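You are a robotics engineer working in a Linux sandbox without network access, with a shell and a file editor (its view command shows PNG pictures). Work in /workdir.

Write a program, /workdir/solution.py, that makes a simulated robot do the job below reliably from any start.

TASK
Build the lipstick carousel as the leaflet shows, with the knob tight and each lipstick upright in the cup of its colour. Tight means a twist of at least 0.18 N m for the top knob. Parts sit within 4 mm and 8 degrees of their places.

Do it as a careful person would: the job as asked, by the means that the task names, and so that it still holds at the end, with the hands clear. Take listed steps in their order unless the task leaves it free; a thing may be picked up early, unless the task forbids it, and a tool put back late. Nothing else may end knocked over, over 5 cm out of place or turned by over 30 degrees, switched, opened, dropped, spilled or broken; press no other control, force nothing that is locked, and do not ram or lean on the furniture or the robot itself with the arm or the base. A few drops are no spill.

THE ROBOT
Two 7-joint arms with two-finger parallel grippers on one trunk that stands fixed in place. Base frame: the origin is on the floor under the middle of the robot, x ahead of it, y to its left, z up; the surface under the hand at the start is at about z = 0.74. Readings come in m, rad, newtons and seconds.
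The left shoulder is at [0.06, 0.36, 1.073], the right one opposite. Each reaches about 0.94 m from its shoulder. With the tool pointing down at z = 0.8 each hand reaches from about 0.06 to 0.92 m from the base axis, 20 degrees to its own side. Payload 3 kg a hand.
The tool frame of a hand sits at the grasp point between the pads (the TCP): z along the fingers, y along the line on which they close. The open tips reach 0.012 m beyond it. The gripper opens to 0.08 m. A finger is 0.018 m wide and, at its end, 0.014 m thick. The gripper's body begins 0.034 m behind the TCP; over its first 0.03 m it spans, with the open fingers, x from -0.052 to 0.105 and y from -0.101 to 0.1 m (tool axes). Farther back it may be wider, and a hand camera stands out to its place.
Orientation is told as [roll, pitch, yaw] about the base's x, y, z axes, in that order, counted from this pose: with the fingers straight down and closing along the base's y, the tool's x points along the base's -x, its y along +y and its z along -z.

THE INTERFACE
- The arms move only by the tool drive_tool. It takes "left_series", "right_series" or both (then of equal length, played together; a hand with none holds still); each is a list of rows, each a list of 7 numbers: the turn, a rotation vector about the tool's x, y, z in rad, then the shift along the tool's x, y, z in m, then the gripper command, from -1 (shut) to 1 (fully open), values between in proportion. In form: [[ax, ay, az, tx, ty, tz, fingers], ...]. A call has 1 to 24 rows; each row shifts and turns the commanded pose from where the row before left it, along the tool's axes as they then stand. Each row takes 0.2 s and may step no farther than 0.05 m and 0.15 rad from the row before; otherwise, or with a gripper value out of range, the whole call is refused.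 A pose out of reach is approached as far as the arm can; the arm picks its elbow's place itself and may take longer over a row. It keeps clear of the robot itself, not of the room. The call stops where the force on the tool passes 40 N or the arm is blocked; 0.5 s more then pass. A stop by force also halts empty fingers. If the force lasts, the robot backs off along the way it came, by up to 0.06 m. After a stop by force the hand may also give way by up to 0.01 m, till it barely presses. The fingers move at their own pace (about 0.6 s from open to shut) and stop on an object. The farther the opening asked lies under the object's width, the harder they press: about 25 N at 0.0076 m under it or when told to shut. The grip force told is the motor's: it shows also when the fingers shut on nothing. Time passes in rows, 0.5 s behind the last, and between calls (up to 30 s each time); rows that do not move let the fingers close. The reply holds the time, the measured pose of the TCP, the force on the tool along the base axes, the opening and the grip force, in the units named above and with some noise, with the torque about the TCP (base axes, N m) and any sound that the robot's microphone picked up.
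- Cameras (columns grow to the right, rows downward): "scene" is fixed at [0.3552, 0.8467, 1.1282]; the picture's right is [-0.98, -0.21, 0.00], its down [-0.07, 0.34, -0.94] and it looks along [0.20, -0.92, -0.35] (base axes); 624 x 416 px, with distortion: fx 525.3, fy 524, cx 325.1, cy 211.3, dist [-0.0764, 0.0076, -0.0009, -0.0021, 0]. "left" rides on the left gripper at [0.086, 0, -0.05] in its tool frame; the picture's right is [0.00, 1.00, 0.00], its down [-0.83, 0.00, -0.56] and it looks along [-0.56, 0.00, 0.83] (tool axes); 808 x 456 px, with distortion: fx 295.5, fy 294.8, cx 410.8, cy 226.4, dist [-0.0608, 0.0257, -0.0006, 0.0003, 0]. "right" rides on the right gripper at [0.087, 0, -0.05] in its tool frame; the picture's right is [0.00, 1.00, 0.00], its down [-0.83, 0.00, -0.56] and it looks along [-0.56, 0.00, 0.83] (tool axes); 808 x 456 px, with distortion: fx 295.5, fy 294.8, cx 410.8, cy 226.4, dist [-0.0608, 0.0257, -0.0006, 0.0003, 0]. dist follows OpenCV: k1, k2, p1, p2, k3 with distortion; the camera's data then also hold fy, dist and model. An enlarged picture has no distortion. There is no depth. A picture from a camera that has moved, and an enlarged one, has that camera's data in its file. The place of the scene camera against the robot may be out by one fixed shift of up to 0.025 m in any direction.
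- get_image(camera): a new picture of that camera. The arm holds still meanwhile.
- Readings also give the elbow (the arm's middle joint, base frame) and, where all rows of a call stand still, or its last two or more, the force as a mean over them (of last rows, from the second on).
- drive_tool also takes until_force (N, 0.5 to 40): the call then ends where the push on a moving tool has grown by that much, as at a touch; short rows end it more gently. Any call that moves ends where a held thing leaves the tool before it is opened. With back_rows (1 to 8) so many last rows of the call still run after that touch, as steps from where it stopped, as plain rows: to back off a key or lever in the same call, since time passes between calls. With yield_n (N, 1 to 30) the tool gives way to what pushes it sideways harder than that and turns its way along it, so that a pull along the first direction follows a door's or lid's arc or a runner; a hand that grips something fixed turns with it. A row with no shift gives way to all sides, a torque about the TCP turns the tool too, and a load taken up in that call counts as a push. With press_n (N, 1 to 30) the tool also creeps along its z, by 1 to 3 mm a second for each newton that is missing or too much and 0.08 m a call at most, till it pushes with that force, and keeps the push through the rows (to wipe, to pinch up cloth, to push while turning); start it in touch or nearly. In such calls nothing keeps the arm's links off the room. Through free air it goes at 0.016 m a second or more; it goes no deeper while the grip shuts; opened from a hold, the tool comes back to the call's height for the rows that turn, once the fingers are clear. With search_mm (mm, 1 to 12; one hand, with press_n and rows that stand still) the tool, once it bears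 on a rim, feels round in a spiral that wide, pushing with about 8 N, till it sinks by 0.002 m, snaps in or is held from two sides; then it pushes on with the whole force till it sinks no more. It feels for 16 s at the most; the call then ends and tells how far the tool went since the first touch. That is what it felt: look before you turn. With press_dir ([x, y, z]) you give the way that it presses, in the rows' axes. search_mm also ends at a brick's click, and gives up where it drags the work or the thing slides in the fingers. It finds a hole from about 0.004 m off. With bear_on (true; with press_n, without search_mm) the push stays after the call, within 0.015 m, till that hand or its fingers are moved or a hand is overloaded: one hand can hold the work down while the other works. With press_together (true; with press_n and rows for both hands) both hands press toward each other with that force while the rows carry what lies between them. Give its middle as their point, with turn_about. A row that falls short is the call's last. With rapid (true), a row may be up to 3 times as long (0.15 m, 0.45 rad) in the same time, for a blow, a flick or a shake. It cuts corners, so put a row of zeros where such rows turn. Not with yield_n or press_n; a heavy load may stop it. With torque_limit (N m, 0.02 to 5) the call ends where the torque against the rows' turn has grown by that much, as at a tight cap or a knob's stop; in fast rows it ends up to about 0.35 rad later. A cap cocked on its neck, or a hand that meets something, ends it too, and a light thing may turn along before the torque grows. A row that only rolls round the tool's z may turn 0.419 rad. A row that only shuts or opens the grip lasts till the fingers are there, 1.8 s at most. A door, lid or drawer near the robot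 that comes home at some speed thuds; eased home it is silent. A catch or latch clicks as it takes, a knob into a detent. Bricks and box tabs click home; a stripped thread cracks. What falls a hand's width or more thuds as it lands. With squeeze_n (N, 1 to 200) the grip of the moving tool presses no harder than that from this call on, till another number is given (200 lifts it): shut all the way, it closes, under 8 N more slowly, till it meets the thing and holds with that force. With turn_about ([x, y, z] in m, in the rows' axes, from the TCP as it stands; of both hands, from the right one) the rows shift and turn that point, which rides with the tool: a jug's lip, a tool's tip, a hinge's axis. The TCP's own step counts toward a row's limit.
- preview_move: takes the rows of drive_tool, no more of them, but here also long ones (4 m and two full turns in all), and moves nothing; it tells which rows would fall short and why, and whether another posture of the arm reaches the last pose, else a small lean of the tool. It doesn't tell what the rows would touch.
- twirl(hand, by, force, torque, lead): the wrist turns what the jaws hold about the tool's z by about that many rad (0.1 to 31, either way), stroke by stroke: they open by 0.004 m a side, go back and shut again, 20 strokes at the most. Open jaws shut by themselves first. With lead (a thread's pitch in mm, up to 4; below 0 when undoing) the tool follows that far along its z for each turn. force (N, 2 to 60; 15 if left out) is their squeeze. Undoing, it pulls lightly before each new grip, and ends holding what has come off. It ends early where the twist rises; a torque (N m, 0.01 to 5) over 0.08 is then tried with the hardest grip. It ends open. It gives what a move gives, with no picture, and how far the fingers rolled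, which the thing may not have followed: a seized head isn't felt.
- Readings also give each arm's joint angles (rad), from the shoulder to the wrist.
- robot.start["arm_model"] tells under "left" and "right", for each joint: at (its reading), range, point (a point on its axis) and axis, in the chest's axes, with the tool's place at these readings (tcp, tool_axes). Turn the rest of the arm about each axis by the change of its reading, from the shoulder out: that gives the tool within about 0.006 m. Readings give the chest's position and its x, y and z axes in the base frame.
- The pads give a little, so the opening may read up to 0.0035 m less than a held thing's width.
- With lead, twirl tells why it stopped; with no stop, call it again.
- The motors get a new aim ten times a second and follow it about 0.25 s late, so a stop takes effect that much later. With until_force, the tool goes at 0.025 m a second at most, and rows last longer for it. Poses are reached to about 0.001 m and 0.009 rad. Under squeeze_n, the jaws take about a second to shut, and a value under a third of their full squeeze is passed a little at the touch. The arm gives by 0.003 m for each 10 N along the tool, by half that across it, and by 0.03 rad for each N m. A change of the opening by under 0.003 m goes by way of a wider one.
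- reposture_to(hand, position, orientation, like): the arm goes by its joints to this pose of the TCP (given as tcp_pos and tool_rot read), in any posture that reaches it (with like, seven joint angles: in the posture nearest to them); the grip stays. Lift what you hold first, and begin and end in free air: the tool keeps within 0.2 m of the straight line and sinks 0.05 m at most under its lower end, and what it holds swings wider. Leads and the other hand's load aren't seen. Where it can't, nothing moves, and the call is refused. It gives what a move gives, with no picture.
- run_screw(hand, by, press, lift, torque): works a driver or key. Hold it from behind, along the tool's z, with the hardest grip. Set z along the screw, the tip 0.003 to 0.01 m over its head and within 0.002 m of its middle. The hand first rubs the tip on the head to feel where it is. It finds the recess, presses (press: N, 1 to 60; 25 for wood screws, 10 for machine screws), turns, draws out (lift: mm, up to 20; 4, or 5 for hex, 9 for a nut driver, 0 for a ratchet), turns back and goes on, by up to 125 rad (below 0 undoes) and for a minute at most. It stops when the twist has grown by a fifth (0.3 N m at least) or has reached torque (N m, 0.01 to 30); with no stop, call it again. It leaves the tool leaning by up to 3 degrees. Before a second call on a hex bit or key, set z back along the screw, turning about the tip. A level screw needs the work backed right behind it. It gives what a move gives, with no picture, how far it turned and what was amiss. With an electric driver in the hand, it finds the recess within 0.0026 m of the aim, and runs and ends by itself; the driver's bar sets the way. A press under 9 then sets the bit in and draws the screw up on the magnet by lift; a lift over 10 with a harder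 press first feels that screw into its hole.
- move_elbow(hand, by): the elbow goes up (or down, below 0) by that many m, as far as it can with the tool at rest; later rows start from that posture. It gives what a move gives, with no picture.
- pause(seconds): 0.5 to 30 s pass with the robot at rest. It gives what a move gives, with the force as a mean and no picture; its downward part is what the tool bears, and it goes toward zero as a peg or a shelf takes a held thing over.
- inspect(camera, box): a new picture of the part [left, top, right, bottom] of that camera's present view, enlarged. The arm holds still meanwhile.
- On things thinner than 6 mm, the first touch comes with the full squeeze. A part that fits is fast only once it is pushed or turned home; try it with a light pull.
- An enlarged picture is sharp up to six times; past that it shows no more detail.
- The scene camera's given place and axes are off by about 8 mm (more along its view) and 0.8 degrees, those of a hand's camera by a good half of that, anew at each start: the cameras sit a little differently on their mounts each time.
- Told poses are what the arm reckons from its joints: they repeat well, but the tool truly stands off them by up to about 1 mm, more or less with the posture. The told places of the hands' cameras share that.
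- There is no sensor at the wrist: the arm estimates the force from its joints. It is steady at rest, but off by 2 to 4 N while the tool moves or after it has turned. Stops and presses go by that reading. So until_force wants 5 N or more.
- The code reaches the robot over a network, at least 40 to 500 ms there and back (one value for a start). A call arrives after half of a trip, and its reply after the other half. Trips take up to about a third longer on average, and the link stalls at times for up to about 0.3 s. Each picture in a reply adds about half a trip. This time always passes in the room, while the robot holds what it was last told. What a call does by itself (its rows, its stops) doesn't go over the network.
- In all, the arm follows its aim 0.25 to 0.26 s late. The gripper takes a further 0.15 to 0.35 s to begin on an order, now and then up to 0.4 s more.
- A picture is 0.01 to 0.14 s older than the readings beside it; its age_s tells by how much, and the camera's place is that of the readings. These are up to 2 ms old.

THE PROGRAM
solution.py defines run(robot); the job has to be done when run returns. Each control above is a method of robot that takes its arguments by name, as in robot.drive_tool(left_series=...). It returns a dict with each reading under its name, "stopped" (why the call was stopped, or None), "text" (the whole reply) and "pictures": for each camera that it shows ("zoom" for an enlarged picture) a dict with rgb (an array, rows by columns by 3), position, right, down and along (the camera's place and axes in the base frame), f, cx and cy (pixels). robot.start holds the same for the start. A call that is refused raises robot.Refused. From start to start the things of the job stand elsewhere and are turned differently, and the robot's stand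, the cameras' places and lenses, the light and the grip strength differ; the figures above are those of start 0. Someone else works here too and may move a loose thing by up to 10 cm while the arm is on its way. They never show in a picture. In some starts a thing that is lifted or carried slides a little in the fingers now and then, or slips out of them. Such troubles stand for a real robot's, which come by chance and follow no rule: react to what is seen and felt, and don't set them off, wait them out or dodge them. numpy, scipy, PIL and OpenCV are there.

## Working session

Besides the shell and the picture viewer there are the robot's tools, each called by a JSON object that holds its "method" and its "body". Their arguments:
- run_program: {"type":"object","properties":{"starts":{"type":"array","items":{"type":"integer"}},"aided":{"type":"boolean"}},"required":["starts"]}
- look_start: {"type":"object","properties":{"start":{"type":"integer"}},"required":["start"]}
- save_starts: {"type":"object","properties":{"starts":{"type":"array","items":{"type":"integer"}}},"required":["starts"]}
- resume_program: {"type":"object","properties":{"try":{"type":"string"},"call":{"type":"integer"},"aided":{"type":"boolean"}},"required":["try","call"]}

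Start 0 reads:
t: 0.0
left_tcp_pos: [0.55, 0.1999, 1.014]
left_tool_rot: [0.0, 0.0, 0.002]
left_force: [0.0, 0.0, 0.0]
left_wrist_torque: [0.0, 0.0, 0.0]
left_grip_width: 0.08
left_grip_force: 0.0
left_joint angles: [0.234, -0.028, 0.082, 2.258, 0.003, 0.911, 0.314]
left_elbow: [0.13, 0.3362, 1.391]
right_tcp_pos: [0.4489, -0.3019, 1.0003]
right_tool_rot: [0.0, 0.002, 0.002]
right_force: [0.0, 0.0, 0.0]
right_wrist_torque: [0.0, 0.0, 0.0]
right_grip_width: 0.08
right_grip_force: 0.2
right_joint angles: [0.065, -0.374, 0.084, 2.66, 0.04, 0.857, 0.117]
right_elbow: [0.0211, -0.3559, 1.3969]
chest position: [-0.0001, 0.0, 1.0728]
chest axes: [[1.0, 0.0004, 0.0], [-0.0004, 1.0, 0.0], [0.0, 0.0, 1.0]]
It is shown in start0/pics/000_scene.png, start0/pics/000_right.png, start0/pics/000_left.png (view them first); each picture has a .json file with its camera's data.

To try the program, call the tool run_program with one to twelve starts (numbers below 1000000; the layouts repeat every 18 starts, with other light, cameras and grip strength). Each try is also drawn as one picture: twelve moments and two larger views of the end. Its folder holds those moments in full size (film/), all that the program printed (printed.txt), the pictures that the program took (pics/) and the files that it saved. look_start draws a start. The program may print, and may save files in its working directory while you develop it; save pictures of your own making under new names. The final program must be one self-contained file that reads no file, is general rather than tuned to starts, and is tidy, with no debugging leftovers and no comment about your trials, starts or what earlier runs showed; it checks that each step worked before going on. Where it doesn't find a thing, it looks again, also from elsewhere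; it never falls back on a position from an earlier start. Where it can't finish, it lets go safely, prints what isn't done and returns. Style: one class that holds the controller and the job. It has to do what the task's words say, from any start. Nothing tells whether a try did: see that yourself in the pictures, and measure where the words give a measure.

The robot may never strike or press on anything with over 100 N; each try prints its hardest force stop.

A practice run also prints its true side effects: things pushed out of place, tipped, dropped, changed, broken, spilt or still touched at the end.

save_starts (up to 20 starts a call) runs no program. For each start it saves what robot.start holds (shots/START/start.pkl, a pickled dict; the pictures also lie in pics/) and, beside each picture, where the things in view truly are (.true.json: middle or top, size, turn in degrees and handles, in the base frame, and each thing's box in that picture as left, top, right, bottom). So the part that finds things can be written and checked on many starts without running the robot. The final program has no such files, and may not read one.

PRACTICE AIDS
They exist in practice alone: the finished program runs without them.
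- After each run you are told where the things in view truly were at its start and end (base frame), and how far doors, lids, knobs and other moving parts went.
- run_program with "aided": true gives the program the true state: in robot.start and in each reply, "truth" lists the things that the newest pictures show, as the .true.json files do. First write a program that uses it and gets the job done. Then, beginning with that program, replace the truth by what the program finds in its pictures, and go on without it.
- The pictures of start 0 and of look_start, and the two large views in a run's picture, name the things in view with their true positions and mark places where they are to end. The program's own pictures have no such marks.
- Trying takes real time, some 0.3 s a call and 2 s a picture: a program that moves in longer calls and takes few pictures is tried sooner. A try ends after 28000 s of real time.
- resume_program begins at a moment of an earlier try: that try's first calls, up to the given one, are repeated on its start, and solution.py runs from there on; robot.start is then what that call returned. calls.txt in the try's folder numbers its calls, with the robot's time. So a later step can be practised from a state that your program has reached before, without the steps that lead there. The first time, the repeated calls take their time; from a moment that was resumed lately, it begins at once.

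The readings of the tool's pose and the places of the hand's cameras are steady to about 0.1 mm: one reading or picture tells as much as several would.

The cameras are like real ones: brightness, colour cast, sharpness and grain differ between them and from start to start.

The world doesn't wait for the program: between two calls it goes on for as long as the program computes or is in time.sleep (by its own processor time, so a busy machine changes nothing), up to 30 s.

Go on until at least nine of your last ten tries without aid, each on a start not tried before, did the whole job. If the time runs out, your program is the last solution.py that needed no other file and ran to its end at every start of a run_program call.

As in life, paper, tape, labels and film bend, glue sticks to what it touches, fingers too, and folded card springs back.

```bash
cd /workdir; ls -laR . | head -50; for f in start0/pics/*.json; do echo $f; cat $f; echo; done; nproc; free -g; python3 -c "import cv2, scipy, numpy; print(cv2.__version__, scipy.__version__, numpy.__version__)"
```

```text
.:
total 16
drwxr-xr-x  4 agent agent 4096 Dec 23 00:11 .
drwxr-xr-x 22 root  root  4096 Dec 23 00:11 ..
drwxr-xr-x  2 agent agent 4096 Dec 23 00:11 pics
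drwxr-xr-x  3 agent agent 4096 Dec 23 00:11 start0

./pics:
total 8
drwxr-xr-x 2 agent agent 4096 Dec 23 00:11 .
drwxr-xr-x 4 agent agent 4096 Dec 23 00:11 ..

./start0:
total 12
drwxr-xr-x 3 agent agent 4096 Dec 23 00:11 .
drwxr-xr-x 4 agent agent 4096 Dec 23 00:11 ..
drwxr-xr-x 2 agent agent 4096 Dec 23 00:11 pics

./start0/pics:
total 1352
drwxr-xr-x 2 agent agent   4096 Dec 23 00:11 .
drwxr-xr-x 3 agent agent   4096 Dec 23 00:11 ..
-rw-r--r-- 1 agent agent    272 Jan  1  1970 000_left.json
-rw-r--r-- 1 agent agent 543485 Jan  1  1970 000_left.png
-rw-r--r-- 1 agent agent    275 Jan  1  1970 000_right.json
-rw-r--r-- 1 agent agent 471810 Jan  1  1970 000_right.png
-rw-r--r-- 1 agent agent    278 Jan  1  1970 000_scene.json
-rw-r--r-- 1 agent agent 340883 Jan  1  1970 000_scene.png
start0/pics/000_left.json
{"position": [0.4624, 0.1979, 1.0637], "right": [-0.0021, 1.0, 0.0012], "down": [0.827, 0.0011, 0.5622], "along": [0.5622, 0.0022, -0.827], "f": 295.5, "cx": 410.8, "cy": 226.4, "fy": 294.8, "dist": [-0.0608, 0.0257, -0.0006, 0.0003, 0], "model": "radial", "age_s": 0.028}
start0/pics/000_right.json
{"position": [0.3614, -0.3022, 1.0506], "right": [-0.0025, 1.0, 0.0012], "down": [0.8281, 0.0014, 0.5607], "along": [0.5607, 0.0023, -0.8281], "f": 295.5, "cx": 410.8, "cy": 226.4, "fy": 294.8, "dist": [-0.0608, 0.0257, -0.0006, 0.0003, 0], "model": "radial", "age_s": 0.037}
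start0/pics/000_scene.json
{"position": [0.3552, 0.8467, 1.1282], "right": [-0.9774, -0.2114, 0.0], "down": [-0.0732, 0.3383, -0.9382], "along": [0.1983, -0.917, -0.3462], "f": 525.3, "cx": 325.1, "cy": 211.3, "fy": 524.0, "dist": [-0.0764, 0.0076, -0.0009, -0.0021, 0], "model": "radial", "age_s": 0.064}
2
               total        used        free      shared  buff/cache   available
Mem:               3           0           3           0           0           3
Swap:              0           0           0
4.12.0 1.16.1 2.3.5
```

View /workdir/start0/pics/000_scene.png

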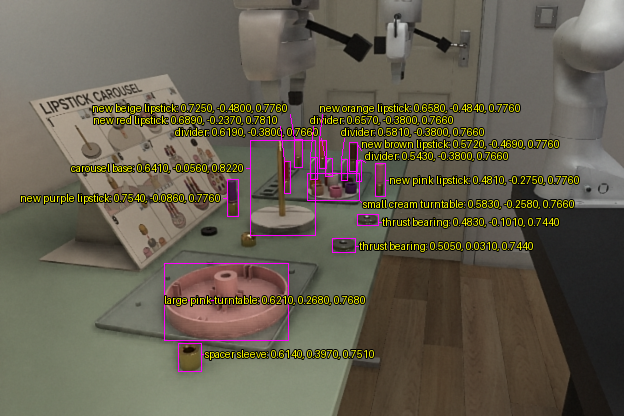

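View /workdir/start0/pics/000_right.png

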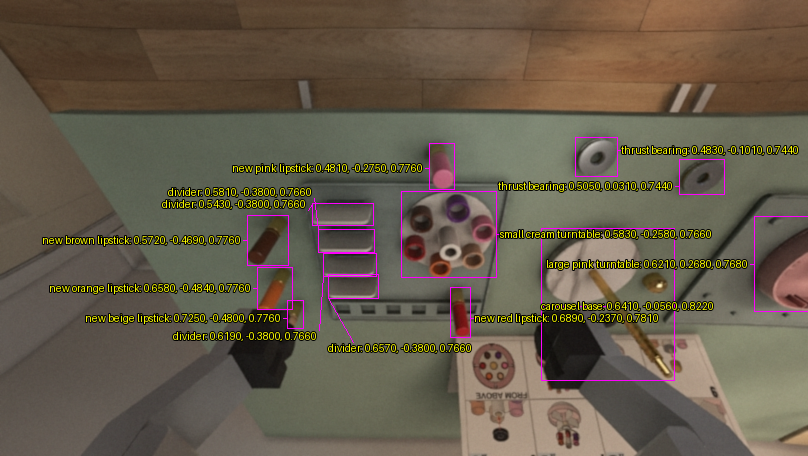

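View /workdir/start0/pics/000_left.png

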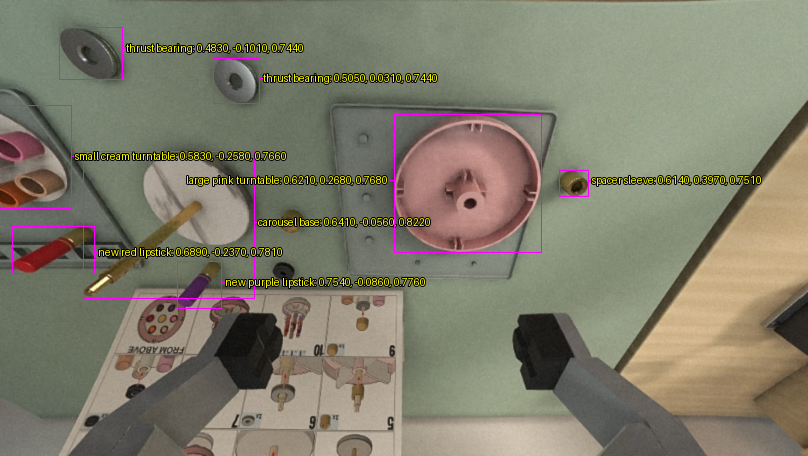

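{"method": "save_starts", "body": {"starts": [0,1,2,3,4,5,6,7,8,9,10,11,12,13,14,15,16,17]}}

```text
shots/0: start.pkl, pics/000_scene.true.json, pics/000_right.true.json, pics/000_left.true.json
shots/1: start.pkl, pics/000_scene.true.json, pics/000_right.true.json, pics/000_left.true.json
shots/2: start.pkl, pics/000_scene.true.json, pics/000_right.true.json, pics/000_left.true.json
shots/3: start.pkl, pics/000_scene.true.json, pics/000_right.true.json, pics/000_left.true.json
shots/4: start.pkl, pics/000_scene.true.json, pics/000_right.true.json, pics/000_left.true.json
shots/5: start.pkl, pics/000_scene.true.json, pics/000_right.true.json, pics/000_left.true.json
shots/6: start.pkl, pics/000_scene.true.json, pics/000_right.true.json, pics/000_left.true.json
shots/7: start.pkl, pics/000_scene.true.json, pics/000_right.true.json, pics/000_left.true.json
shots/8: start.pkl, pics/000_scene.true.json, pics/000_right.true.json, pics/000_left.true.json
shots/9: start.pkl, pics/000_scene.true.json, pics/000_right.true.json, pics/000_left.true.json
shots/10: start.pkl, pics/000_scene.true.json, pics/000_right.true.json, pics/000_left.true.json
shots/11: start.pkl, pics/000_scene.true.json, pics/000_right.true.json, pics/000_left.true.json
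shots/12: start.pkl, pics/000_scene.true.json, pics/000_right.true.json, pics/000_left.true.json
shots/13: start.pkl, pics/000_scene.true.json, pics/000_right.true.json, pics/000_left.true.json
shots/14: start.pkl, pics/000_scene.true.json, pics/000_right.true.json, pics/000_left.true.json
shots/15: start.pkl, pics/000_scene.true.json, pics/000_right.true.json, pics/000_left.true.json
shots/16: start.pkl, pics/000_scene.true.json, pics/000_right.true.json, pics/000_left.true.json
shots/17: start.pkl, pics/000_scene.true.json, pics/000_right.true.json, pics/000_left.true.json
```

```bash
cd /workdir; ls shots/0 shots/0/pics; cat shots/0/pics/000_scene.true.json; echo; python3 -c "
import pickle
d=pickle.load(open('shots/0/start.pkl','rb'))
for k,v in d.items():
    if k=='pictures':
        for c,p in v.items():
            print(c,{a:(b.shape if a=='rgb' else b) for a,b in p.items()})
    else: print(k,repr(v))
"
```

```text
shots/0:
pics
start.pkl

shots/0/pics:
000_left.json
000_left.png
000_left.true.json
000_right.json
000_right.png
000_right.true.json
000_scene.json
000_scene.png
000_scene.true.json
{"time_s": 0.0, "things": [{"name": "carousel base", "centre": [0.641, -0.056, 0.822], "size": [0.124, 0.124, 0.164], "yaw": -89.0, "tilt": 0, "foot_top_z": [0.74, 0.904], "box": [250, 140, 315, 235]}, {"name": "divider", "centre": [0.543, -0.38, 0.766], "size": [0.062, 0.004, 0.042], "yaw": -90.0, "tilt": 0, "foot_top_z": [0.745, 0.787], "box": [356, 160, 361, 181]}, {"name": "divider", "centre": [0.581, -0.38, 0.766], "size": [0.062, 0.004, 0.042], "yaw": -90.0, "tilt": 0, "foot_top_z": [0.745, 0.787], "box": [341, 159, 347, 180]}, {"name": "divider", "centre": [0.619, -0.38, 0.766], "size": [0.062, 0.004, 0.042], "yaw": -90.0, "tilt": 0, "foot_top_z": [0.745, 0.787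], "box": [325, 158, 332, 176]}, {"name": "divider", "centre": [0.657, -0.38, 0.766], "size": [0.062, 0.004, 0.042], "yaw": -90.0, "tilt": 0, "foot_top_z": [0.745, 0.787], "box": [310, 157, 317, 179]}, {"name": "new red lipstick", "centre": [0.689, -0.237, 0.781], "size": [0.019, 0.019, 0.072], "yaw": 163.0, "tilt": 0, "foot_top_z": [0.745, 0.817], "box": [284, 161, 290, 193]}, {"name": "new orange lipstick", "centre": [0.658, -0.484, 0.776], "size": [0.019, 0.019, 0.072], "yaw": -57.0, "tilt": 0, "foot_top_z": [0.74, 0.812], "box": [319, 140, 326, 168]}, {"name": "new beige lipstick", "centre": [0.725, -0.48, 0.776], "size": [0.019, 0.019, 0.072], "yaw": 178.0, "tilt": 0, "foot_top_z": [0.74, 0.812], "box": [294, 139, 302, 167]}, {"name": "new pink lipstick", "centre": [0.481, -0.275, 0.776], "size": [0.019, 0.019, 0.072], "yaw": 79.0, "tilt": 0, "foot_top_z": [0.74, 0.812], "box": [375, 163, 385, 196]}, {"name": "new purple lipstick", "centre": [0.754, -0.086, 0.776], "size": [0.019, 0.019, 0.072], "yaw": -95.0, "tilt": 0, "foot_top_z": [0.74, 0.812], "box": [227, 179, 238, 216]}, {"name": "new brown lipstick", "centre": [0.572, -0.469, 0.776], "size": [0.019, 0.019, 0.072], "yaw": -8.0, "tilt": 0, "foot_top_z": [0.74, 0.812], "box": [349, 142, 357, 171]}, {"name": "thrust bearing", "centre": [0.505, 0.031, 0.744], "size": [0.039, 0.039, 0.009], "yaw": 25.0, "tilt": 0, "foot_top_z": [0.74, 0.749], "box": [332, 238, 355, 252]}, {"name": "large pink turntable", "centre": [0.621, 0.268, 0.768], "size": [0.163, 0.163, 0.046], "yaw": -92.0, "tilt": 0, "foot_top_z": [0.745, 0.791], "box": [164, 263, 288, 340]}, {"name": "spacer sleeve", "centre": [0.614, 0.397, 0.751], "size": [0.023, 0.023, 0.022], "yaw": 169.0, "tilt": 0, "foot_top_z": [0.74, 0.762], "box": [178, 343, 201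, 371]}, {"name": "thrust bearing", "centre": [0.483, -0.101, 0.744], "size": [0.039, 0.039, 0.009], "yaw": -105.0, "tilt": 0, "foot_top_z": [0.74, 0.749], "box": [357, 214, 378, 225]}, {"name": "small cream turntable", "centre": [0.583, -0.258, 0.766], "size": [0.114, 0.114, 0.042], "yaw": -70.0, "tilt": 0, "foot_top_z": [0.745, 0.787], "box": [307, 173, 359, 200]}]}
stopped None
text 't: 0.0\nleft_tcp_pos: [0.55, 0.1999, 1.014]\nleft_tool_rot: [0.0, 0.0, 0.002]\nleft_force: [0.0, 0.0, 0.0]\nleft_wrist_torque: [0.0, 0.0, 0.0]\nleft_grip_width: 0.08\nleft_grip_force: 0.0\nleft_joint angles: [0.234, -0.028, 0.082, 2.258, 0.003, 0.911, 0.314]\nleft_elbow: [0.13, 0.3362, 1.391]\nright_tcp_pos: [0.4489, -0.3019, 1.0003]\nright_tool_rot: [0.0, 0.002, 0.002]\nright_force: [0.0, 0.0, 0.0]\nright_wrist_torque: [0.0, 0.0, 0.0]\nright_grip_width: 0.08\nright_grip_force: 0.2\nright_joint angles: [0.065, -0.374, 0.084, 2.66, 0.04, 0.857, 0.117]\nright_elbow: [0.0211, -0.3559, 1.3969]\nchest position: [-0.0001, 0.0, 1.0728]\nchest axes: [[1.0, 0.0004, 0.0], [-0.0004, 1.0, 0.0], [0.0, 0.0, 1.0]]'
t 0.0
left_tcp_pos [0.55, 0.1999, 1.014]
left_tool_rot [0.0, 0.0, 0.002]
left_force [0.0, 0.0, 0.0]
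left_wrist_torque [0.0, 0.0, 0.0]
left_grip_width 0.08
left_grip_force 0.0
left_joint angles [0.234, -0.028, 0.082, 2.258, 0.003, 0.911, 0.314]
left_elbow [0.13, 0.3362, 1.391]
right_tcp_pos [0.4489, -0.3019, 1.0003]
right_tool_rot [0.0, 0.002, 0.002]
right_force [0.0, 0.0, 0.0]
right_wrist_torque [0.0, 0.0, 0.0]
right_grip_width 0.08
right_grip_force 0.2
right_joint angles [0.065, -0.374, 0.084, 2.66, 0.04, 0.857, 0.117]
right_elbow [0.0211, -0.3559, 1.3969]
chest position [-0.0001, 0.0, 1.0728]
chest axes [[1.0, 0.0004, 0.0], [-0.0004, 1.0, 0.0], [0.0, 0.0, 1.0]]
scene {'position': array([0.3552, 0.8467, 1.1282]), 'right': array([-0.9774, -0.2114,  0.    ]), 'down': array([-0.0732,  0.3383, -0.9382]), 'along': array([ 0.1983, -0.917 , -0.3462]), 'f': 525.3, 'cx': 325.1, 'cy': 211.3, 'fy': 524.0, 'dist': array([-0.0764,  0.0076, -0.0009, -0.0021,  0.    ]), 'model': 'radial', 'age_s': 0.064, 'rgb': (416, 624, 3)}
right {'position': array([ 0.3614, -0.3022,  1.0506]), 'right': array([-0.0025,  1.    ,  0.0012]), 'down': array([0.8281, 0.0014, 0.5607]), 'along': array([ 0.5607,  0.0023, -0.8281]), 'f': 295.5, 'cx': 410.8, 'cy': 226.4, 'fy': 294.8, 'dist': array([-0.0608,  0.0257, -0.0006,  0.0003,  0.    ]), 'model': 'radial', 'age_s': 0.037, 'rgb': (456, 808, 3)}
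left {'position': array([0.4624, 0.1979, 1.0637]), 'right': array([-0.0021,  1.    ,  0.0012]), 'down': array([0.827 , 0.0011, 0.5622]), 'along': array([ 0.5622,  0.0022, -0.827 ]), 'f': 295.5, 'cx': 410.8, 'cy': 226.4, 'fy': 294.8, 'dist': array([-0.0608,  0.0257, -0.0006,  0.0003,  0.    ]), 'model': 'radial', 'age_s': 0.028, 'rgb': (456, 808, 3)}
arm_model {'left': {'at': [0.23387, -0.02827, 0.08221, 2.25898, 0.00314, 0.91036, 0.31451], 'range': [[-2.86234, 2.86234], [-1.72788, 1.72788], [-2.86234, 2.86234], [0.10472, 3.03687], [-2.86234, 2.86234], [-0.57596, 3.12414], [-3.64774, 2.07694]], 'point': [[0.06, 0.36, 0.0], [0.06, 0.36, 0.0], [0.0513, 0.3621, 0.3159], [0.1297, 0.3364, 0.3182], [0.4662, 0.2268, 0.1479], [0.4662, 0.2268, 0.1479], [0.55, 0.1996, 0.041]], 'axis': [[0.0, 0.0, -1.0], [0.2317, 0.9728, 0.0], [0.0275, -0.0066, -0.9996], [0.3107, 0.9505, 0.0023], [-0.7513, 0.2441, 0.6131], [0.3089, 0.9511, -0.0001], [-0.0004, 0.0002, 1.0]], 'slides': [False, False, False, False, False, False, False], 'tcp': [0.55, 0.1996, -0.059], 'tool_axes': [[-1.0, -0.0005, -0.0004], [-0.0005, 1.0, -0.0002], [0.0004, -0.0002, -1.0]]}, 'right': {'at': [0.06528, -0.37385, 0.08395, 2.65971, 0.04014, 0.85626, 0.11624], 'range': [[-2.86234, 2.86234], [-1.72788, 1.72788], [-2.86234, 2.86234], [0.10472, 3.03687], [-2.86234, 2.86234], [-0.57596, 3.12414], [-3.64774, 2.07694]], 'point': [[0.06, -0.36, 0.0], [0.06, -0.36, 0.0], [-0.0552, -0.3675, 0.2942], [0.0207, -0.3556, 0.3242], [0.3619, -0.3123, 0.1344], [0.3619, -0.3123, 0.1344], [0.4491, -0.302, 0.0273]], 'axis': [[0.0, 0.0, 1.0], [-0.0652, 0.9979, 0.0], [-0.3645, -0.0238, 0.9309], [-0.1428, 0.9893, -0.0306], [0.7494, 0.0879, -0.6562], [-0.1167, 0.9932, -0.0003], [-0.0011, -0.0004, -1.0]], 'slides': [False, False, False, False, False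, False, False], 'tcp': [0.449, -0.3021, -0.0727], 'tool_axes': [[-1.0, -0.0007, 0.0012], [-0.0007, 1.0, -0.0004], [-0.0011, -0.0004, -1.0]]}}
```

```bash
cd /workdir; mkdir -p dev my; cat > dev/truth.py <<'E'
import json,glob,pickle
def truth(s):
    T={}
    for f in glob.glob(f'/workdir/shots/{s}/pics/*.true.json'):
        for t in json.load(open(f))['things']:
            T[(t['name'],tuple(t['centre']) if 'centre' in t else 0)]=t
    return sorted(T.values(),key=lambda t:t['name'])
if __name__=='__main__':
  for s in range(18):
    d=pickle.load(open(f'/workdir/shots/{s}/start.pkl','rb'))
    print('==',s,d['left_tcp_pos'],d['right_tcp_pos'],d['chest position'],d['pictures']['scene']['position'])
    print('; '.join(f"{t['name'].replace('new ','').replace(' lipstick','').replace('turntable','').replace('thrust ','')} {t['centre'][0]},{t['centre'][1]},{t['foot_top_z'][0]}"+(f" y{t['yaw']:.0f}" if 'lipstick' not in t['name'] and 'bear' not in t['name'] else '') for t in truth(s)))
E
python3 dev/truth.py; python3 - <<'E'
import sys; sys.path.insert(0,'/workdir/dev')
from truth import *
S={}
for s in range(18):
    for t in truth(s): S.setdefault(t['name'],set()).add(tuple(t['size']))
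for k,v in S.items(): print(k,v)
from PIL import Image
W=Image.new('RGB',(624*3,416*3))
for i in range(9):
    W.paste(Image.open(f'/workdir/shots/{i}/pics/000_scene.png'),(624*(i%3),416*(i//3)))
W.save('/workdir/my/scenes0.png')
E
```

```text
== 0 [0.55, 0.1999, 1.014] [0.4489, -0.3019, 1.0003] [-0.0001, 0.0, 1.0728] [0.3552 0.8467 1.1282]
carousel base 0.641,-0.056,0.74 y-89; divider 0.543,-0.38,0.745 y-90; divider 0.581,-0.38,0.745 y-90; divider 0.619,-0.38,0.745 y-90; divider 0.657,-0.38,0.745 y-90; large pink  0.621,0.268,0.745 y-92; beige 0.725,-0.48,0.74; brown 0.572,-0.469,0.74; orange 0.658,-0.484,0.74; pink 0.481,-0.275,0.74; purple 0.754,-0.086,0.74; red 0.689,-0.237,0.745; small cream  0.583,-0.258,0.745 y-70; spacer sleeve 0.614,0.397,0.74 y169; bearing 0.505,0.031,0.74; bearing 0.483,-0.101,0.74
== 1 [0.5141, 0.3251, 1.0246] [0.5847, -0.1724, 1.023] [-0.0, 0.0, 1.0731] [0.2344 0.8088 1.22  ]
carousel base 0.493,0.13,0.74 y-142; divider 0.493,-0.28,0.745 y-90; divider 0.531,-0.28,0.745 y-90; divider 0.569,-0.28,0.745 y-90; divider 0.607,-0.28,0.745 y-90; large pink  0.556,0.39,0.745 y-90; beige 0.711,0.003,0.74; brown 0.56,-0.056,0.74; orange 0.663,-0.395,0.74; pink 0.741,-0.211,0.74; purple 0.723,-0.131,0.74; red 0.515,-0.377,0.74; small cream  0.533,-0.158,0.745 y-70; spacer sleeve 0.556,-0.007,0.74 y-44; bearing 0.646,-0.011,0.74; bearing 0.826,0.338,0.74
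== 2 [0.5732, 0.3471, 1.0312] [0.5769, -0.1652, 1.0108] [0.0001, 0.0, 1.0729] [0.0378 1.1598 1.3516]
carousel base 0.468,0.11,0.74 y83; divider 0.393,-0.23,0.745 y-90; divider 0.431,-0.23,0.745 y-90; divider 0.469,-0.23,0.745 y-90; divider 0.507,-0.23,0.745 y-90; large pink  0.466,0.428,0.745 y-92; beige 0.542,-0.354,0.74; brown 0.368,0.035,0.74; orange 0.389,0.24,0.74; pink 0.622,0.012,0.74; purple 0.617,0.239,0.74; red 0.32,-0.307,0.74; small cream  0.468,-0.113,0.745 y-101; spacer sleeve 0.327,0.396,0.74 y-55; bearing 0.557,0.254,0.74; bearing 0.364,0.102,0.74
== 3 [0.535, 0.4373, 1.089] [0.6595, -0.1218, 1.0861] [-0.0, -0.0002, 1.073] [0.1659 0.8749 1.2256]
carousel base 0.638,0.095,0.74 y114; divider 0.543,-0.23,0.745 y-90; divider 0.581,-0.23,0.745 y-90; divider 0.619,-0.23,0.745 y-90; divider 0.657,-0.23,0.745 y-90; large pink  0.603,0.431,0.745 y-89; beige 0.656,-0.318,0.74; brown 0.779,-0.076,0.74; orange 0.464,-0.05,0.74; pink 0.488,0.085,0.74; purple 0.819,-0.344,0.74; red 0.796,-0.152,0.74; small cream  0.638,-0.11,0.745 y-112; spacer sleeve 0.79,0.414,0.74 y-88; bearing 0.483,0.228,0.74; bearing 0.491,0.147,0.74
== 4 [0.5141, 0.2598, 0.9877] [0.5668, -0.0935, 0.9994] [0.0001, 0.0001, 1.0729] [-0.0388  1.1894  1.1587]
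carousel base 0.509,0.062,0.74 y-98; divider 0.493,-0.28,0.745 y-90; divider 0.531,-0.28,0.745 y-90; divider 0.569,-0.28,0.745 y-90; divider 0.607,-0.28,0.745 y-90; large pink  0.581,0.353,0.745 y17; beige 0.838,-0.342,0.74; brown 0.599,-0.04,0.74; orange 0.683,0.198,0.74; pink 0.82,-0.191,0.74; purple 0.647,0.134,0.74; red 0.44,-0.396,0.74; small cream  0.567,-0.166,0.745 y-95; spacer sleeve 0.436,0.294,0.74 y-173; bearing 0.831,0.332,0.74; bearing 0.702,0.131,0.74
== 5 [0.5608, 0.1745, 1.0671] [0.4885, -0.2486, 1.0923] [0.0001, -0.0001, 1.073] [0.2501 0.8137 1.2901]
carousel base 0.661,0.034,0.74 y-86; divider 0.55,-0.267,0.745 y-101; divider 0.587,-0.275,0.745 y-101; divider 0.624,-0.282,0.745 y-101; divider 0.661,-0.289,0.745 y-101; large pink  0.606,0.382,0.745 y-90; beige 0.537,0.015,0.74; brown 0.479,-0.007,0.74; orange 0.485,-0.232,0.74; pink 0.575,-0.393,0.74; purple 0.47,-0.162,0.74; red 0.709,0.165,0.74; small cream  0.612,-0.155,0.745 y-81; spacer sleeve 0.925,0.333,0.74 y-156; bearing 0.505,0.07,0.74; bearing 0.634,0.177,0.74
== 6 [0.6251, 0.2963, 1.058] [0.5976, -0.3229, 1.0754] [0.0, -0.0, 1.073] [ 0.123  -0.8542  1.1209]
carousel base 0.602,-0.045,0.74 y-13; divider 0.435,-0.473,0.745 y-84; divider 0.473,-0.469,0.745 y-84; divider 0.511,-0.465,0.745 y-84; divider 0.549,-0.46,0.745 y-84; large pink  0.505,0.23,0.745 y-90; beige 0.728,-0.41,0.74; brown 0.68,-0.184,0.74; orange 0.546,-0.192,0.74; pink 0.579,-0.15,0.74; purple 0.75,-0.361,0.74; red 0.557,-0.312,0.745; small cream  0.462,-0.347,0.745 y-64; spacer sleeve 0.39,0.036,0.74 y133; bearing 0.366,0.118,0.74; bearing 0.45,-0.118,0.74
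== 7 [0.4803, 0.4956, 1.0659] [0.4085, -0.0401, 1.0955] [-0.0001, 0.0002, 1.0731] [-0.0042  0.8561  1.256 ]
carousel base 0.545,0.075,0.74 y67; divider 0.45,-0.237,0.745 y-86; divider 0.488,-0.235,0.745 y-86; divider 0.526,-0.232,0.745 y-86; divider 0.564,-0.23,0.745 y-86; large pink  0.505,0.43,0.745 y-90; beige 0.612,-0.354,0.74; brown 0.748,-0.181,0.74; orange 0.535,-0.344,0.74; pink 0.434,0.085,0.74; purple 0.66,0.088,0.74; red 0.604,-0.264,0.745; small cream  0.48,-0.128,0.745 y-83; spacer sleeve 0.673,0.291,0.74 y-173; bearing 0.371,0.372,0.74; bearing 0.386,0.178,0.74
== 8 [0.4085, 0.0385, 1.0786] [0.4049, -0.34, 1.0955] [-0.0, -0.0002, 1.0729] [0.1305 1.008  1.408 ]
carousel base 0.586,-0.082,0.74 y87; divider 0.443,-0.43,0.745 y-90; divider 0.481,-0.43,0.745 y-90; divider 0.519,-0.43,0.745 y-90; divider 0.557,-0.43,0.745 y-90; large pink  0.493,0.28,0.745 y-98; beige 0.673,-0.277,0.74; brown 0.406,-0.124,0.74; orange 0.402,-0.541,0.74; pink 0.552,-0.512,0.74; purple 0.361,-0.311,0.74; red 0.386,-0.452,0.74; small cream  0.483,-0.308,0.745 y-70; spacer sleeve 0.482,-0.156,0.74 y-25; bearing 0.392,-0.068,0.74; bearing 0.758,0.177,0.74
== 9 [0.5971, 0.2371, 1.0853] [0.5112, -0.2022, 1.0183] [0.0002, -0.0002, 1.0729] [0.3339 0.7065 1.2268]
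carousel base 0.569,-0.022,0.74 y163; divider 0.599,-0.407,0.745 y-90; divider 0.637,-0.407,0.745 y-90; divider 0.675,-0.406,0.745 y-90; divider 0.713,-0.406,0.745 y-90; large pink  0.656,0.29,0.745 y-91; beige 0.533,-0.375,0.74; brown 0.689,-0.041,0.74; orange 0.59,-0.13,0.74; pink 0.698,-0.111,0.74; purple 0.755,-0.098,0.74; red 0.821,-0.144,0.74; small cream  0.638,-0.285,0.745 y-70; spacer sleeve 0.558,0.086,0.74 y94; bearing 0.69,0.061,0.74; bearing 0.791,-0.031,0.74
== 10 [0.5605, 0.2472, 1.0799] [0.5994, -0.2367, 1.0326] [0.0002, -0.0, 1.073] [-0.0059 -0.7912  1.2717]
carousel base 0.648,-0.018,0.74 y26; divider 0.493,-0.38,0.745 y-90; divider 0.531,-0.38,0.745 y-90; divider 0.569,-0.38,0.745 y-90; divider 0.607,-0.38,0.745 y-90; large pink  0.562,0.274,0.745 y-91; beige 0.531,-0.297,0.745; brown 0.644,-0.327,0.745; orange 0.423,-0.272,0.74; pink 0.44,-0.388,0.74; purple 0.625,-0.5,0.74; red 0.646,-0.237,0.745; small cream  0.464,-0.113,0.74 y112; spacer sleeve 0.617,0.425,0.74 y-20; bearing 0.435,0.176,0.74; bearing 0.468,0.077,0.74
== 11 [0.5477, 0.2489, 1.0351] [0.5318, -0.2617, 1.0576] [-0.0001, 0.0, 1.0731] [ 0.0018 -0.6147  1.29  ]
carousel base 0.603,0.084,0.74 y80; divider 0.505,-0.275,0.745 y-89; divider 0.543,-0.274,0.745 y-89; divider 0.581,-0.273,0.745 y-89; divider 0.619,-0.273,0.745 y-89; large pink  0.502,0.379,0.745 y-87; beige 0.591,-0.363,0.74; brown 0.698,-0.05,0.74; orange 0.485,0.076,0.74; pink 0.543,-0.371,0.74; purple 0.676,0.197,0.74; red 0.445,0.024,0.74; small cream  0.543,-0.152,0.745 y-69; spacer sleeve 0.472,0.147,0.74 y-95; bearing 0.758,0.427,0.74; bearing 0.499,-0.032,0.74
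== 12 [0.4571, 0.2623, 1.0085] [0.5861, -0.1661, 1.0774] [-0.0001, 0.0, 1.0731] [ 0.117  -0.6914  1.2126]
carousel base 0.577,0.017,0.74 y-130; divider 0.493,-0.33,0.745 y-90; divider 0.531,-0.33,0.745 y-90; divider 0.569,-0.33,0.745 y-90; divider 0.607,-0.33,0.745 y-90; large pink  0.583,0.335,0.745 y-90; beige 0.48,-0.104,0.74; brown 0.493,-0.412,0.74; orange 0.421,-0.201,0.74; pink 0.706,-0.062,0.74; purple 0.445,0.022,0.74; red 0.638,-0.236,0.745; small cream  0.533,-0.208,0.745 y-70; spacer sleeve 0.603,0.136,0.74 y-130; bearing 0.712,0.084,0.74; bearing 0.425,0.15,0.74
== 13 [0.5777, 0.2825, 1.0636] [0.5361, -0.227, 1.0548] [-0.0001, -0.0, 1.0731] [0.2154 0.8615 1.3011]
carousel base 0.672,0.044,0.74 y-83; divider 0.543,-0.28,0.745 y-90; divider 0.581,-0.28,0.745 y-90; divider 0.619,-0.28,0.745 y-90; divider 0.657,-0.28,0.745 y-90; large pink  0.615,0.375,0.745 y-90; beige 0.771,-0.055,0.74; brown 0.542,-0.042,0.74; orange 0.513,0.157,0.74; pink 0.66,-0.414,0.74; purple 0.682,-0.168,0.745; red 0.738,-0.405,0.74; small cream  0.583,-0.158,0.745 y-70; spacer sleeve 0.751,0.205,0.74 y-110; bearing 0.802,0.522,0.74; bearing 0.523,0.077,0.74
== 14 [0.55, 0.1574, 1.0248] [0.6033, -0.2471, 1.0308] [-0.0001, 0.0, 1.0728] [0.2345 0.7576 1.1752]
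carousel base 0.651,0.04,0.74 y169; divider 0.543,-0.33,0.745 y-90; divider 0.581,-0.33,0.745 y-90; divider 0.619,-0.33,0.745 y-90; divider 0.657,-0.33,0.745 y-90; large pink  0.599,0.348,0.745 y-90; beige 0.826,-0.233,0.74; brown 0.646,-0.085,0.74; orange 0.539,-0.054,0.74; pink 0.681,-0.422,0.74; purple 0.462,-0.109,0.74; red 0.771,0.044,0.74; small cream  0.583,-0.208,0.745 y-70; spacer sleeve 0.52,0.102,0.74 y-84; bearing 0.501,0.013,0.74; bearing 0.843,0.308,0.74
== 15 [0.6565, 0.1913, 1.003] [0.5925, -0.3686, 1.0357] [0.0, -0.0, 1.0731] [ 0.0106 -0.9095  1.0833]
carousel base 0.292,-0.098,0.74 y-106; divider 0.343,-0.38,0.745 y-90; divider 0.381,-0.38,0.745 y-90; divider 0.419,-0.38,0.745 y-90; divider 0.457,-0.38,0.745 y-90; large pink  0.422,0.302,0.745 y-87; beige 0.481,-0.135,0.74; brown 0.281,-0.49,0.74; orange 0.524,-0.113,0.74; pink 0.436,-0.16,0.74; purple 0.622,-0.409,0.74; red 0.288,-0.398,0.74; small cream  0.378,-0.49,0.74 y6; spacer sleeve 0.671,0.194,0.74 y177; bearing 0.297,0.086,0.74; bearing 0.531,0.015,0.74
== 16 [0.5834, 0.3805, 1.0732] [0.6142, -0.2387, 1.0906] [0.0001, 0.0, 1.0731] [ 0.0955 -0.9349  1.1375]
carousel base 0.595,0.022,0.74 y36; divider 0.443,-0.33,0.745 y-90; divider 0.481,-0.33,0.745 y-90; divider 0.519,-0.33,0.745 y-90; divider 0.557,-0.33,0.745 y-90; large pink  0.505,0.33,0.745 y-90; beige 0.699,-0.445,0.74; brown 0.586,-0.154,0.745; orange 0.491,-0.268,0.745; pink 0.374,-0.24,0.74; purple 0.374,-0.331,0.74; red 0.488,-0.188,0.745; small cream  0.553,-0.477,0.74 y170; spacer sleeve 0.638,0.272,0.745 y-120; bearing 0.44,0.018,0.74; bearing 0.456,0.149,0.74
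== 17 [0.4839, 0.3717, 1.0358] [0.6596, -0.1087, 1.0961] [0.0, 0.0002, 1.0731] [-0.1036 -0.9844  1.4044]
carousel base 0.664,0.022,0.74 y177; divider 0.489,-0.285,0.745 y-88; divider 0.527,-0.284,0.745 y-88; divider 0.565,-0.282,0.745 y-88; divider 0.603,-0.281,0.745 y-88; large pink  0.516,0.425,0.745 y-89; beige 0.754,-0.253,0.74; brown 0.426,-0.195,0.74; orange 0.569,-0.426,0.74; pink 0.426,0.062,0.74; purple 0.541,0.146,0.74; red 0.56,0.087,0.74; small cream  0.582,-0.161,0.745 y-86; spacer sleeve 0.501,0.007,0.74 y75; bearing 0.482,0.071,0.74; bearing 0.698,0.19,0.74
carousel base {(0.124, 0.124, 0.164)}
divider {(0.062, 0.004, 0.042)}
large pink turntable {(0.163, 0.163, 0.046)}
new beige lipstick {(0.019, 0.019, 0.072)}
new brown lipstick {(0.019, 0.019, 0.072)}
new orange lipstick {(0.019, 0.019, 0.072)}
new pink lipstick {(0.019, 0.019, 0.072)}
new purple lipstick {(0.019, 0.019, 0.072)}
new red lipstick {(0.019, 0.019, 0.072)}
small cream turntable {(0.114, 0.114, 0.042)}
spacer sleeve {(0.023, 0.023, 0.022)}
thrust bearing {(0.039, 0.039, 0.009)}
```

View /workdir/my/scenes0.png

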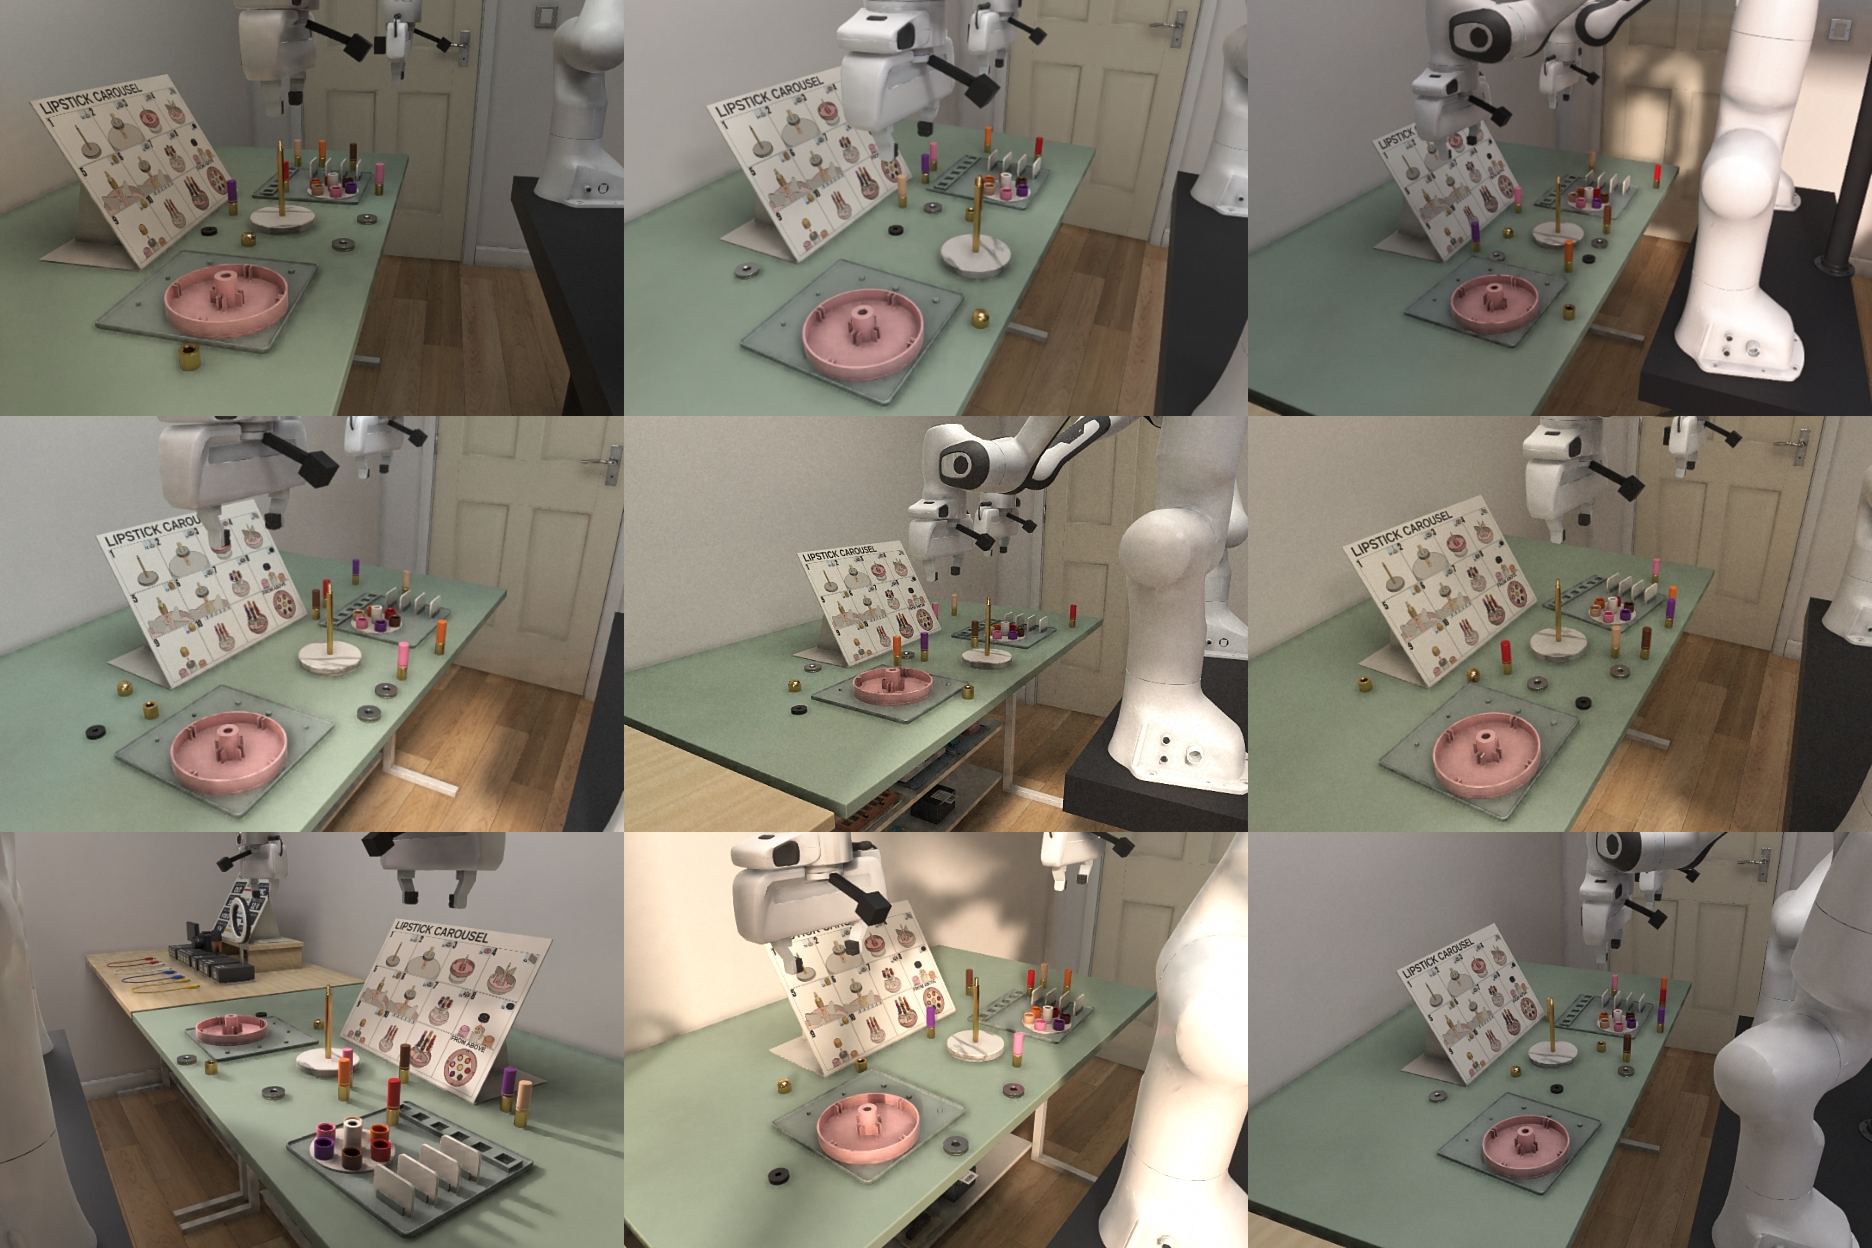

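```bash
cd /workdir; cat > dev/lib0.py <<'E'
import numpy as np, cv2, pickle
from scipy.spatial.transform import Rotation as Rot
R0=np.diag([-1.,1.,-1.])
def rpy(r,p,y): return Rot.from_euler('xyz',[r,p,y]).as_matrix()@R0
class P:
    def __init__(s,robot):
        s.r=robot; s.last=robot.start; s.g={'left':1.,'right':1.}; s.n=0
    def pose(s,h): return np.array(s.last[h+'_tcp_pos']), rpy(*s.last[h+'_tool_rot'])
    def rows(s,h,p1,R1,step=0.045,turn=0.14,p0=None,Ra=None):
        if p0 is None: p0,Ra=s.pose(h)
        rv=Rot.from_matrix(Ra.T@R1).as_rotvec()
        n=int(max(1,np.ceil(np.linalg.norm(p1-p0)/step),np.ceil(np.linalg.norm(rv)/turn)))
        out=[];R=Ra
        for i in range(n):
            out.append([*(rv/n),*(R.T@(p1-p0)/n),s.g[h]]); R=R@Rot.from_rotvec(rv/n).as_matrix()
        return [[float(v) for v in r] for r in out]
    def go(s,h,p,R=None,step=0.045,**k):
        if R is None: R=s.pose(h)[1]
        rows=s.rows(h,np.array(p,float),R,step)
        for i in range(0,len(rows),24):
            s.last=s.r.drive_tool(**{h+'_series':rows[i:i+24]},**k)
        q,Q=s.pose(h)
        print('go',h,np.round(p,4),'err',np.round((q-p)*1000,1),np.round(Rot.from_matrix(R.T@Q).as_rotvec(),4),s.last['stopped'],'t',s.last['t'],'F',s.last[h+'_force'],'w',s.last[h+'_grip_width'],list(s.last.get('pictures',{})))
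        return s.last
    def pic(s,c,name=None):
        r=s.r.get_image(camera=c); p=r['pictures'][c]; p['truth']=r.get('truth')
        if name: pickle.dump(p,open(name+'.pkl','wb'))
        return p
    def zoom(s,c,box,name=None):
        r=s.r.inspect(camera=c,box=[int(round(b)) for b in box]); p=r['pictures']['zoom']; p['truth']=r.get('truth')
        if name: pickle.dump(p,open(name+'.pkl','wb'))
        return p
def proj(p,X):
    X=np.asarray(X,float)-p['position']; x=X@p['right']/(X@p['along']); y=X@p['down']/(X@p['along'])
    if p.get('dist') is not None:
        k1,k2,p1,p2,k3=p['dist']; r=x*x+y*y; d=1+k1*r+k2*r*r+k3*r**3
        x,y=x*d+2*p1*x*y+p2*(r+2*x*x), y*d+p1*(r+2*y*y)+2*p2*x*y
    return np.stack([p['cx']+p['f']*x,p['cy']+p.get('fy',p['f'])*y],-1)
E
cat dev/lib0.py - > solution.py <<'E'
def run(robot):
    s=P(robot)
    print(robot.start.get('truth'))
    r=s.go('left',[0.68,0.02,1.0],rpy(0,-0.45,0))
    print(r['text']); print(r.keys())
    p=s.pic('left')
    z=s.zoom('left',[250,60,570,400])
    print({k:(v.shape if k=='rgb' else v) for k,v in z.items()})
    for i in range(2):
        for j in range(2):
            s.zoom('left',[220+180*i,60+160*j,420+180*i,240+160*j])
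    r=robot.inspect(camera='left',box=[300,200,400,260]); print(r['text'],r.keys(), r['pictures']['zoom']['rgb'].shape)
E
```

```text
(no output)
```

{"method": "run_program", "body": {"starts": [0], "aided": true}}

```text
start 0: the program ran to its end; ended at 8 s after 8 calls; force stops 0; side effects: none; picture: runs/002_start0/film.png
truly, at the start (base frame, m): carousel base middle [0.641, -0.056, 0.822], turned -89.0 degrees; divider middle [0.543, -0.38, 0.766], turned -90.0 degrees; divider middle [0.581, -0.38, 0.766], turned -90.0 degrees; divider middle [0.619, -0.38, 0.766], turned -90.0 degrees; divider middle [0.657, -0.38, 0.766], turned -90.0 degrees; new red lipstick middle [0.689, -0.237, 0.781], turned 163.0 degrees; new orange lipstick middle [0.658, -0.484, 0.776], turned -57.0 degrees; new beige lipstick middle [0.725, -0.48, 0.776], turned 178.0 degrees; new pink lipstick middle [0.481, -0.275, 0.776], turned 79.0 degrees; new purple lipstick middle [0.754, -0.086, 0.776], turned -95.0 degrees; new brown lipstick middle [0.572, -0.469, 0.776], turned -8.0 degrees; thrust bearing middle [0.505, 0.031, 0.744], turned 25.0 degrees; large pink turntable middle [0.621, 0.268, 0.768], turned -92.0 degrees; spacer sleeve middle [0.614, 0.397, 0.751], turned 169.0 degrees; thrust bearing middle [0.483, -0.101, 0.744], turned -105.0 degrees; small cream turntable middle [0.583, -0.258, 0.766], turned -70.0 degrees
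truly, at the end (base frame, m): carousel base middle [0.641, -0.056, 0.822], turned -89.0 degrees; divider middle [0.543, -0.38, 0.766], turned -90.0 degrees; divider middle [0.581, -0.38, 0.766], turned -90.0 degrees; divider middle [0.619, -0.38, 0.766], turned -90.0 degrees; divider middle [0.657, -0.38, 0.766], turned -90.0 degrees; new red lipstick middle [0.689, -0.237, 0.781], turned 163.0 degrees; new orange lipstick middle [0.658, -0.484, 0.776], turned -57.0 degrees; new beige lipstick middle [0.725, -0.48, 0.776], turned 178.0 degrees; new pink lipstick middle [0.481, -0.275, 0.776], turned 79.0 degrees; new purple lipstick middle [0.754, -0.086, 0.776], turned -95.0 degrees; new brown lipstick middle [0.572, -0.469, 0.776], turned -8.0 degrees; thrust bearing middle [0.505, 0.031, 0.744], turned 25.0 degrees; large pink turntable middle [0.621, 0.268, 0.768], turned -92.0 degrees; spacer sleeve middle [0.614, 0.397, 0.751], turned 169.0 degrees; thrust bearing middle [0.483, -0.101, 0.744], turned -105.0 degrees; small cream turntable middle [0.583, -0.258, 0.766], turned -70.0 degrees
l base', 'centre': [0.641, -0.056, 0.822], 'size': [0.124, 0.124, 0.164], 'yaw': -89.0, 'tilt': 0, 'foot_top_z': [0.74, 0.904]}, {'name': 'divider', 'centre': [0.543, -0.38, 0.766], 'size': [0.062, 0.004, 0.042], 'yaw': -90.0, 'tilt': 0, 'foot_top_z': [0.745, 0.787]}, {'name': 'divider', 'centre': [0.581, -0.38, 0.766], 'size': [0.062, 0.004, 0.042], 'yaw': -90.0, 'tilt': 0, 'foot_top_z': [0.745, 0.787]}, {'name': 'divider', 'centre': [0.619, -0.38, 0.766], 'size': [0.062, 0.004, 0.042], 'yaw': -90.0, 'tilt': 0, 'foot_top_z': [0.745, 0.787]}, {'name': 'divider', 'centre': [0.657, -0.38, 0.766], 'size': [0.062, 0.004, 0.042], 'yaw': -90.0, 'tilt': 0, 'foot_top_z': [0.745, 0.787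]}, {'name': 'new red lipstick', 'centre': [0.689, -0.237, 0.781], 'size': [0.019, 0.019, 0.072], 'yaw': 163.0, 'tilt': 0, 'foot_top_z': [0.745, 0.817]}, {'name': 'new orange lipstick', 'centre': [0.658, -0.484, 0.776], 'size': [0.019, 0.019, 0.072], 'yaw': -57.0, 'tilt': 0, 'foot_top_z': [0.74, 0.812]}, {'name': 'new beige lipstick', 'centre': [0.725, -0.48, 0.776], 'size': [0.019, 0.019, 0.072], 'yaw': 178.0, 'tilt': 0, 'foot_top_z': [0.74, 0.812]}, {'name': 'new pink lipstick', 'centre': [0.481, -0.275, 0.776], 'size': [0.019, 0.019, 0.072], 'yaw': 79.0, 'tilt': 0, 'foot_top_z': [0.74, 0.812]}, {'name': 'new purple lipstick', 'centre': [0.754, -0.086, 0.776], 'size': [0.019, 0.019, 0.072], 'yaw': -95.0, 'tilt': 0, 'foot_top_z': [0.74, 0.812]}, {'name': 'new brown lipstick', 'centre': [0.572, -0.469, 0.776], 'size': [0.019, 0.019, 0.072], 'yaw': -8.0, 'tilt': 0, 'foot_top_z': [0.74, 0.812]}, {'name': 'thrust bearing', 'centre': [0.505, 0.031, 0.744], 'size': [0.039, 0.039, 0.009], 'yaw': 25.0, 'tilt': 0, 'foot_top_z': [0.74, 0.749]}, {'name': 'large pink turntable', 'centre': [0.621, 0.268, 0.768], 'size': [0.163, 0.163, 0.046], 'yaw': -92.0, 'tilt': 0, 'foot_top_z': [0.745, 0.791]}, {'name': 'spacer sleeve', 'centre': [0.614, 0.397, 0.751], 'size': [0.023, 0.023, 0.022], 'yaw': 169.0, 'tilt': 0, 'foot_top_z': [0.74, 0.762]}, {'name': 'thrust bearing', 'centre': [0.483, -0.101, 0.744], 'size': [0.039, 0.039, 0.009], 'yaw': -105.0, 'tilt': 0, 'foot_top_z': [0.74, 0.749]}, {'name': 'small cream turntable', 'centre': [0.583, -0.258, 0.766], 'size': [0.114, 0.114, 0.042], 'yaw': -70.0, 'tilt': 0, 'foot_top_z': [0.745, 0.787]}]}
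7.50 times; it has an f, cx and cy of its own dict_keys(['stopped', 'text', '7.50 times; it has an f, cx and cy of its own', 'truth', 'pictures']) (455, 808, 3)
```

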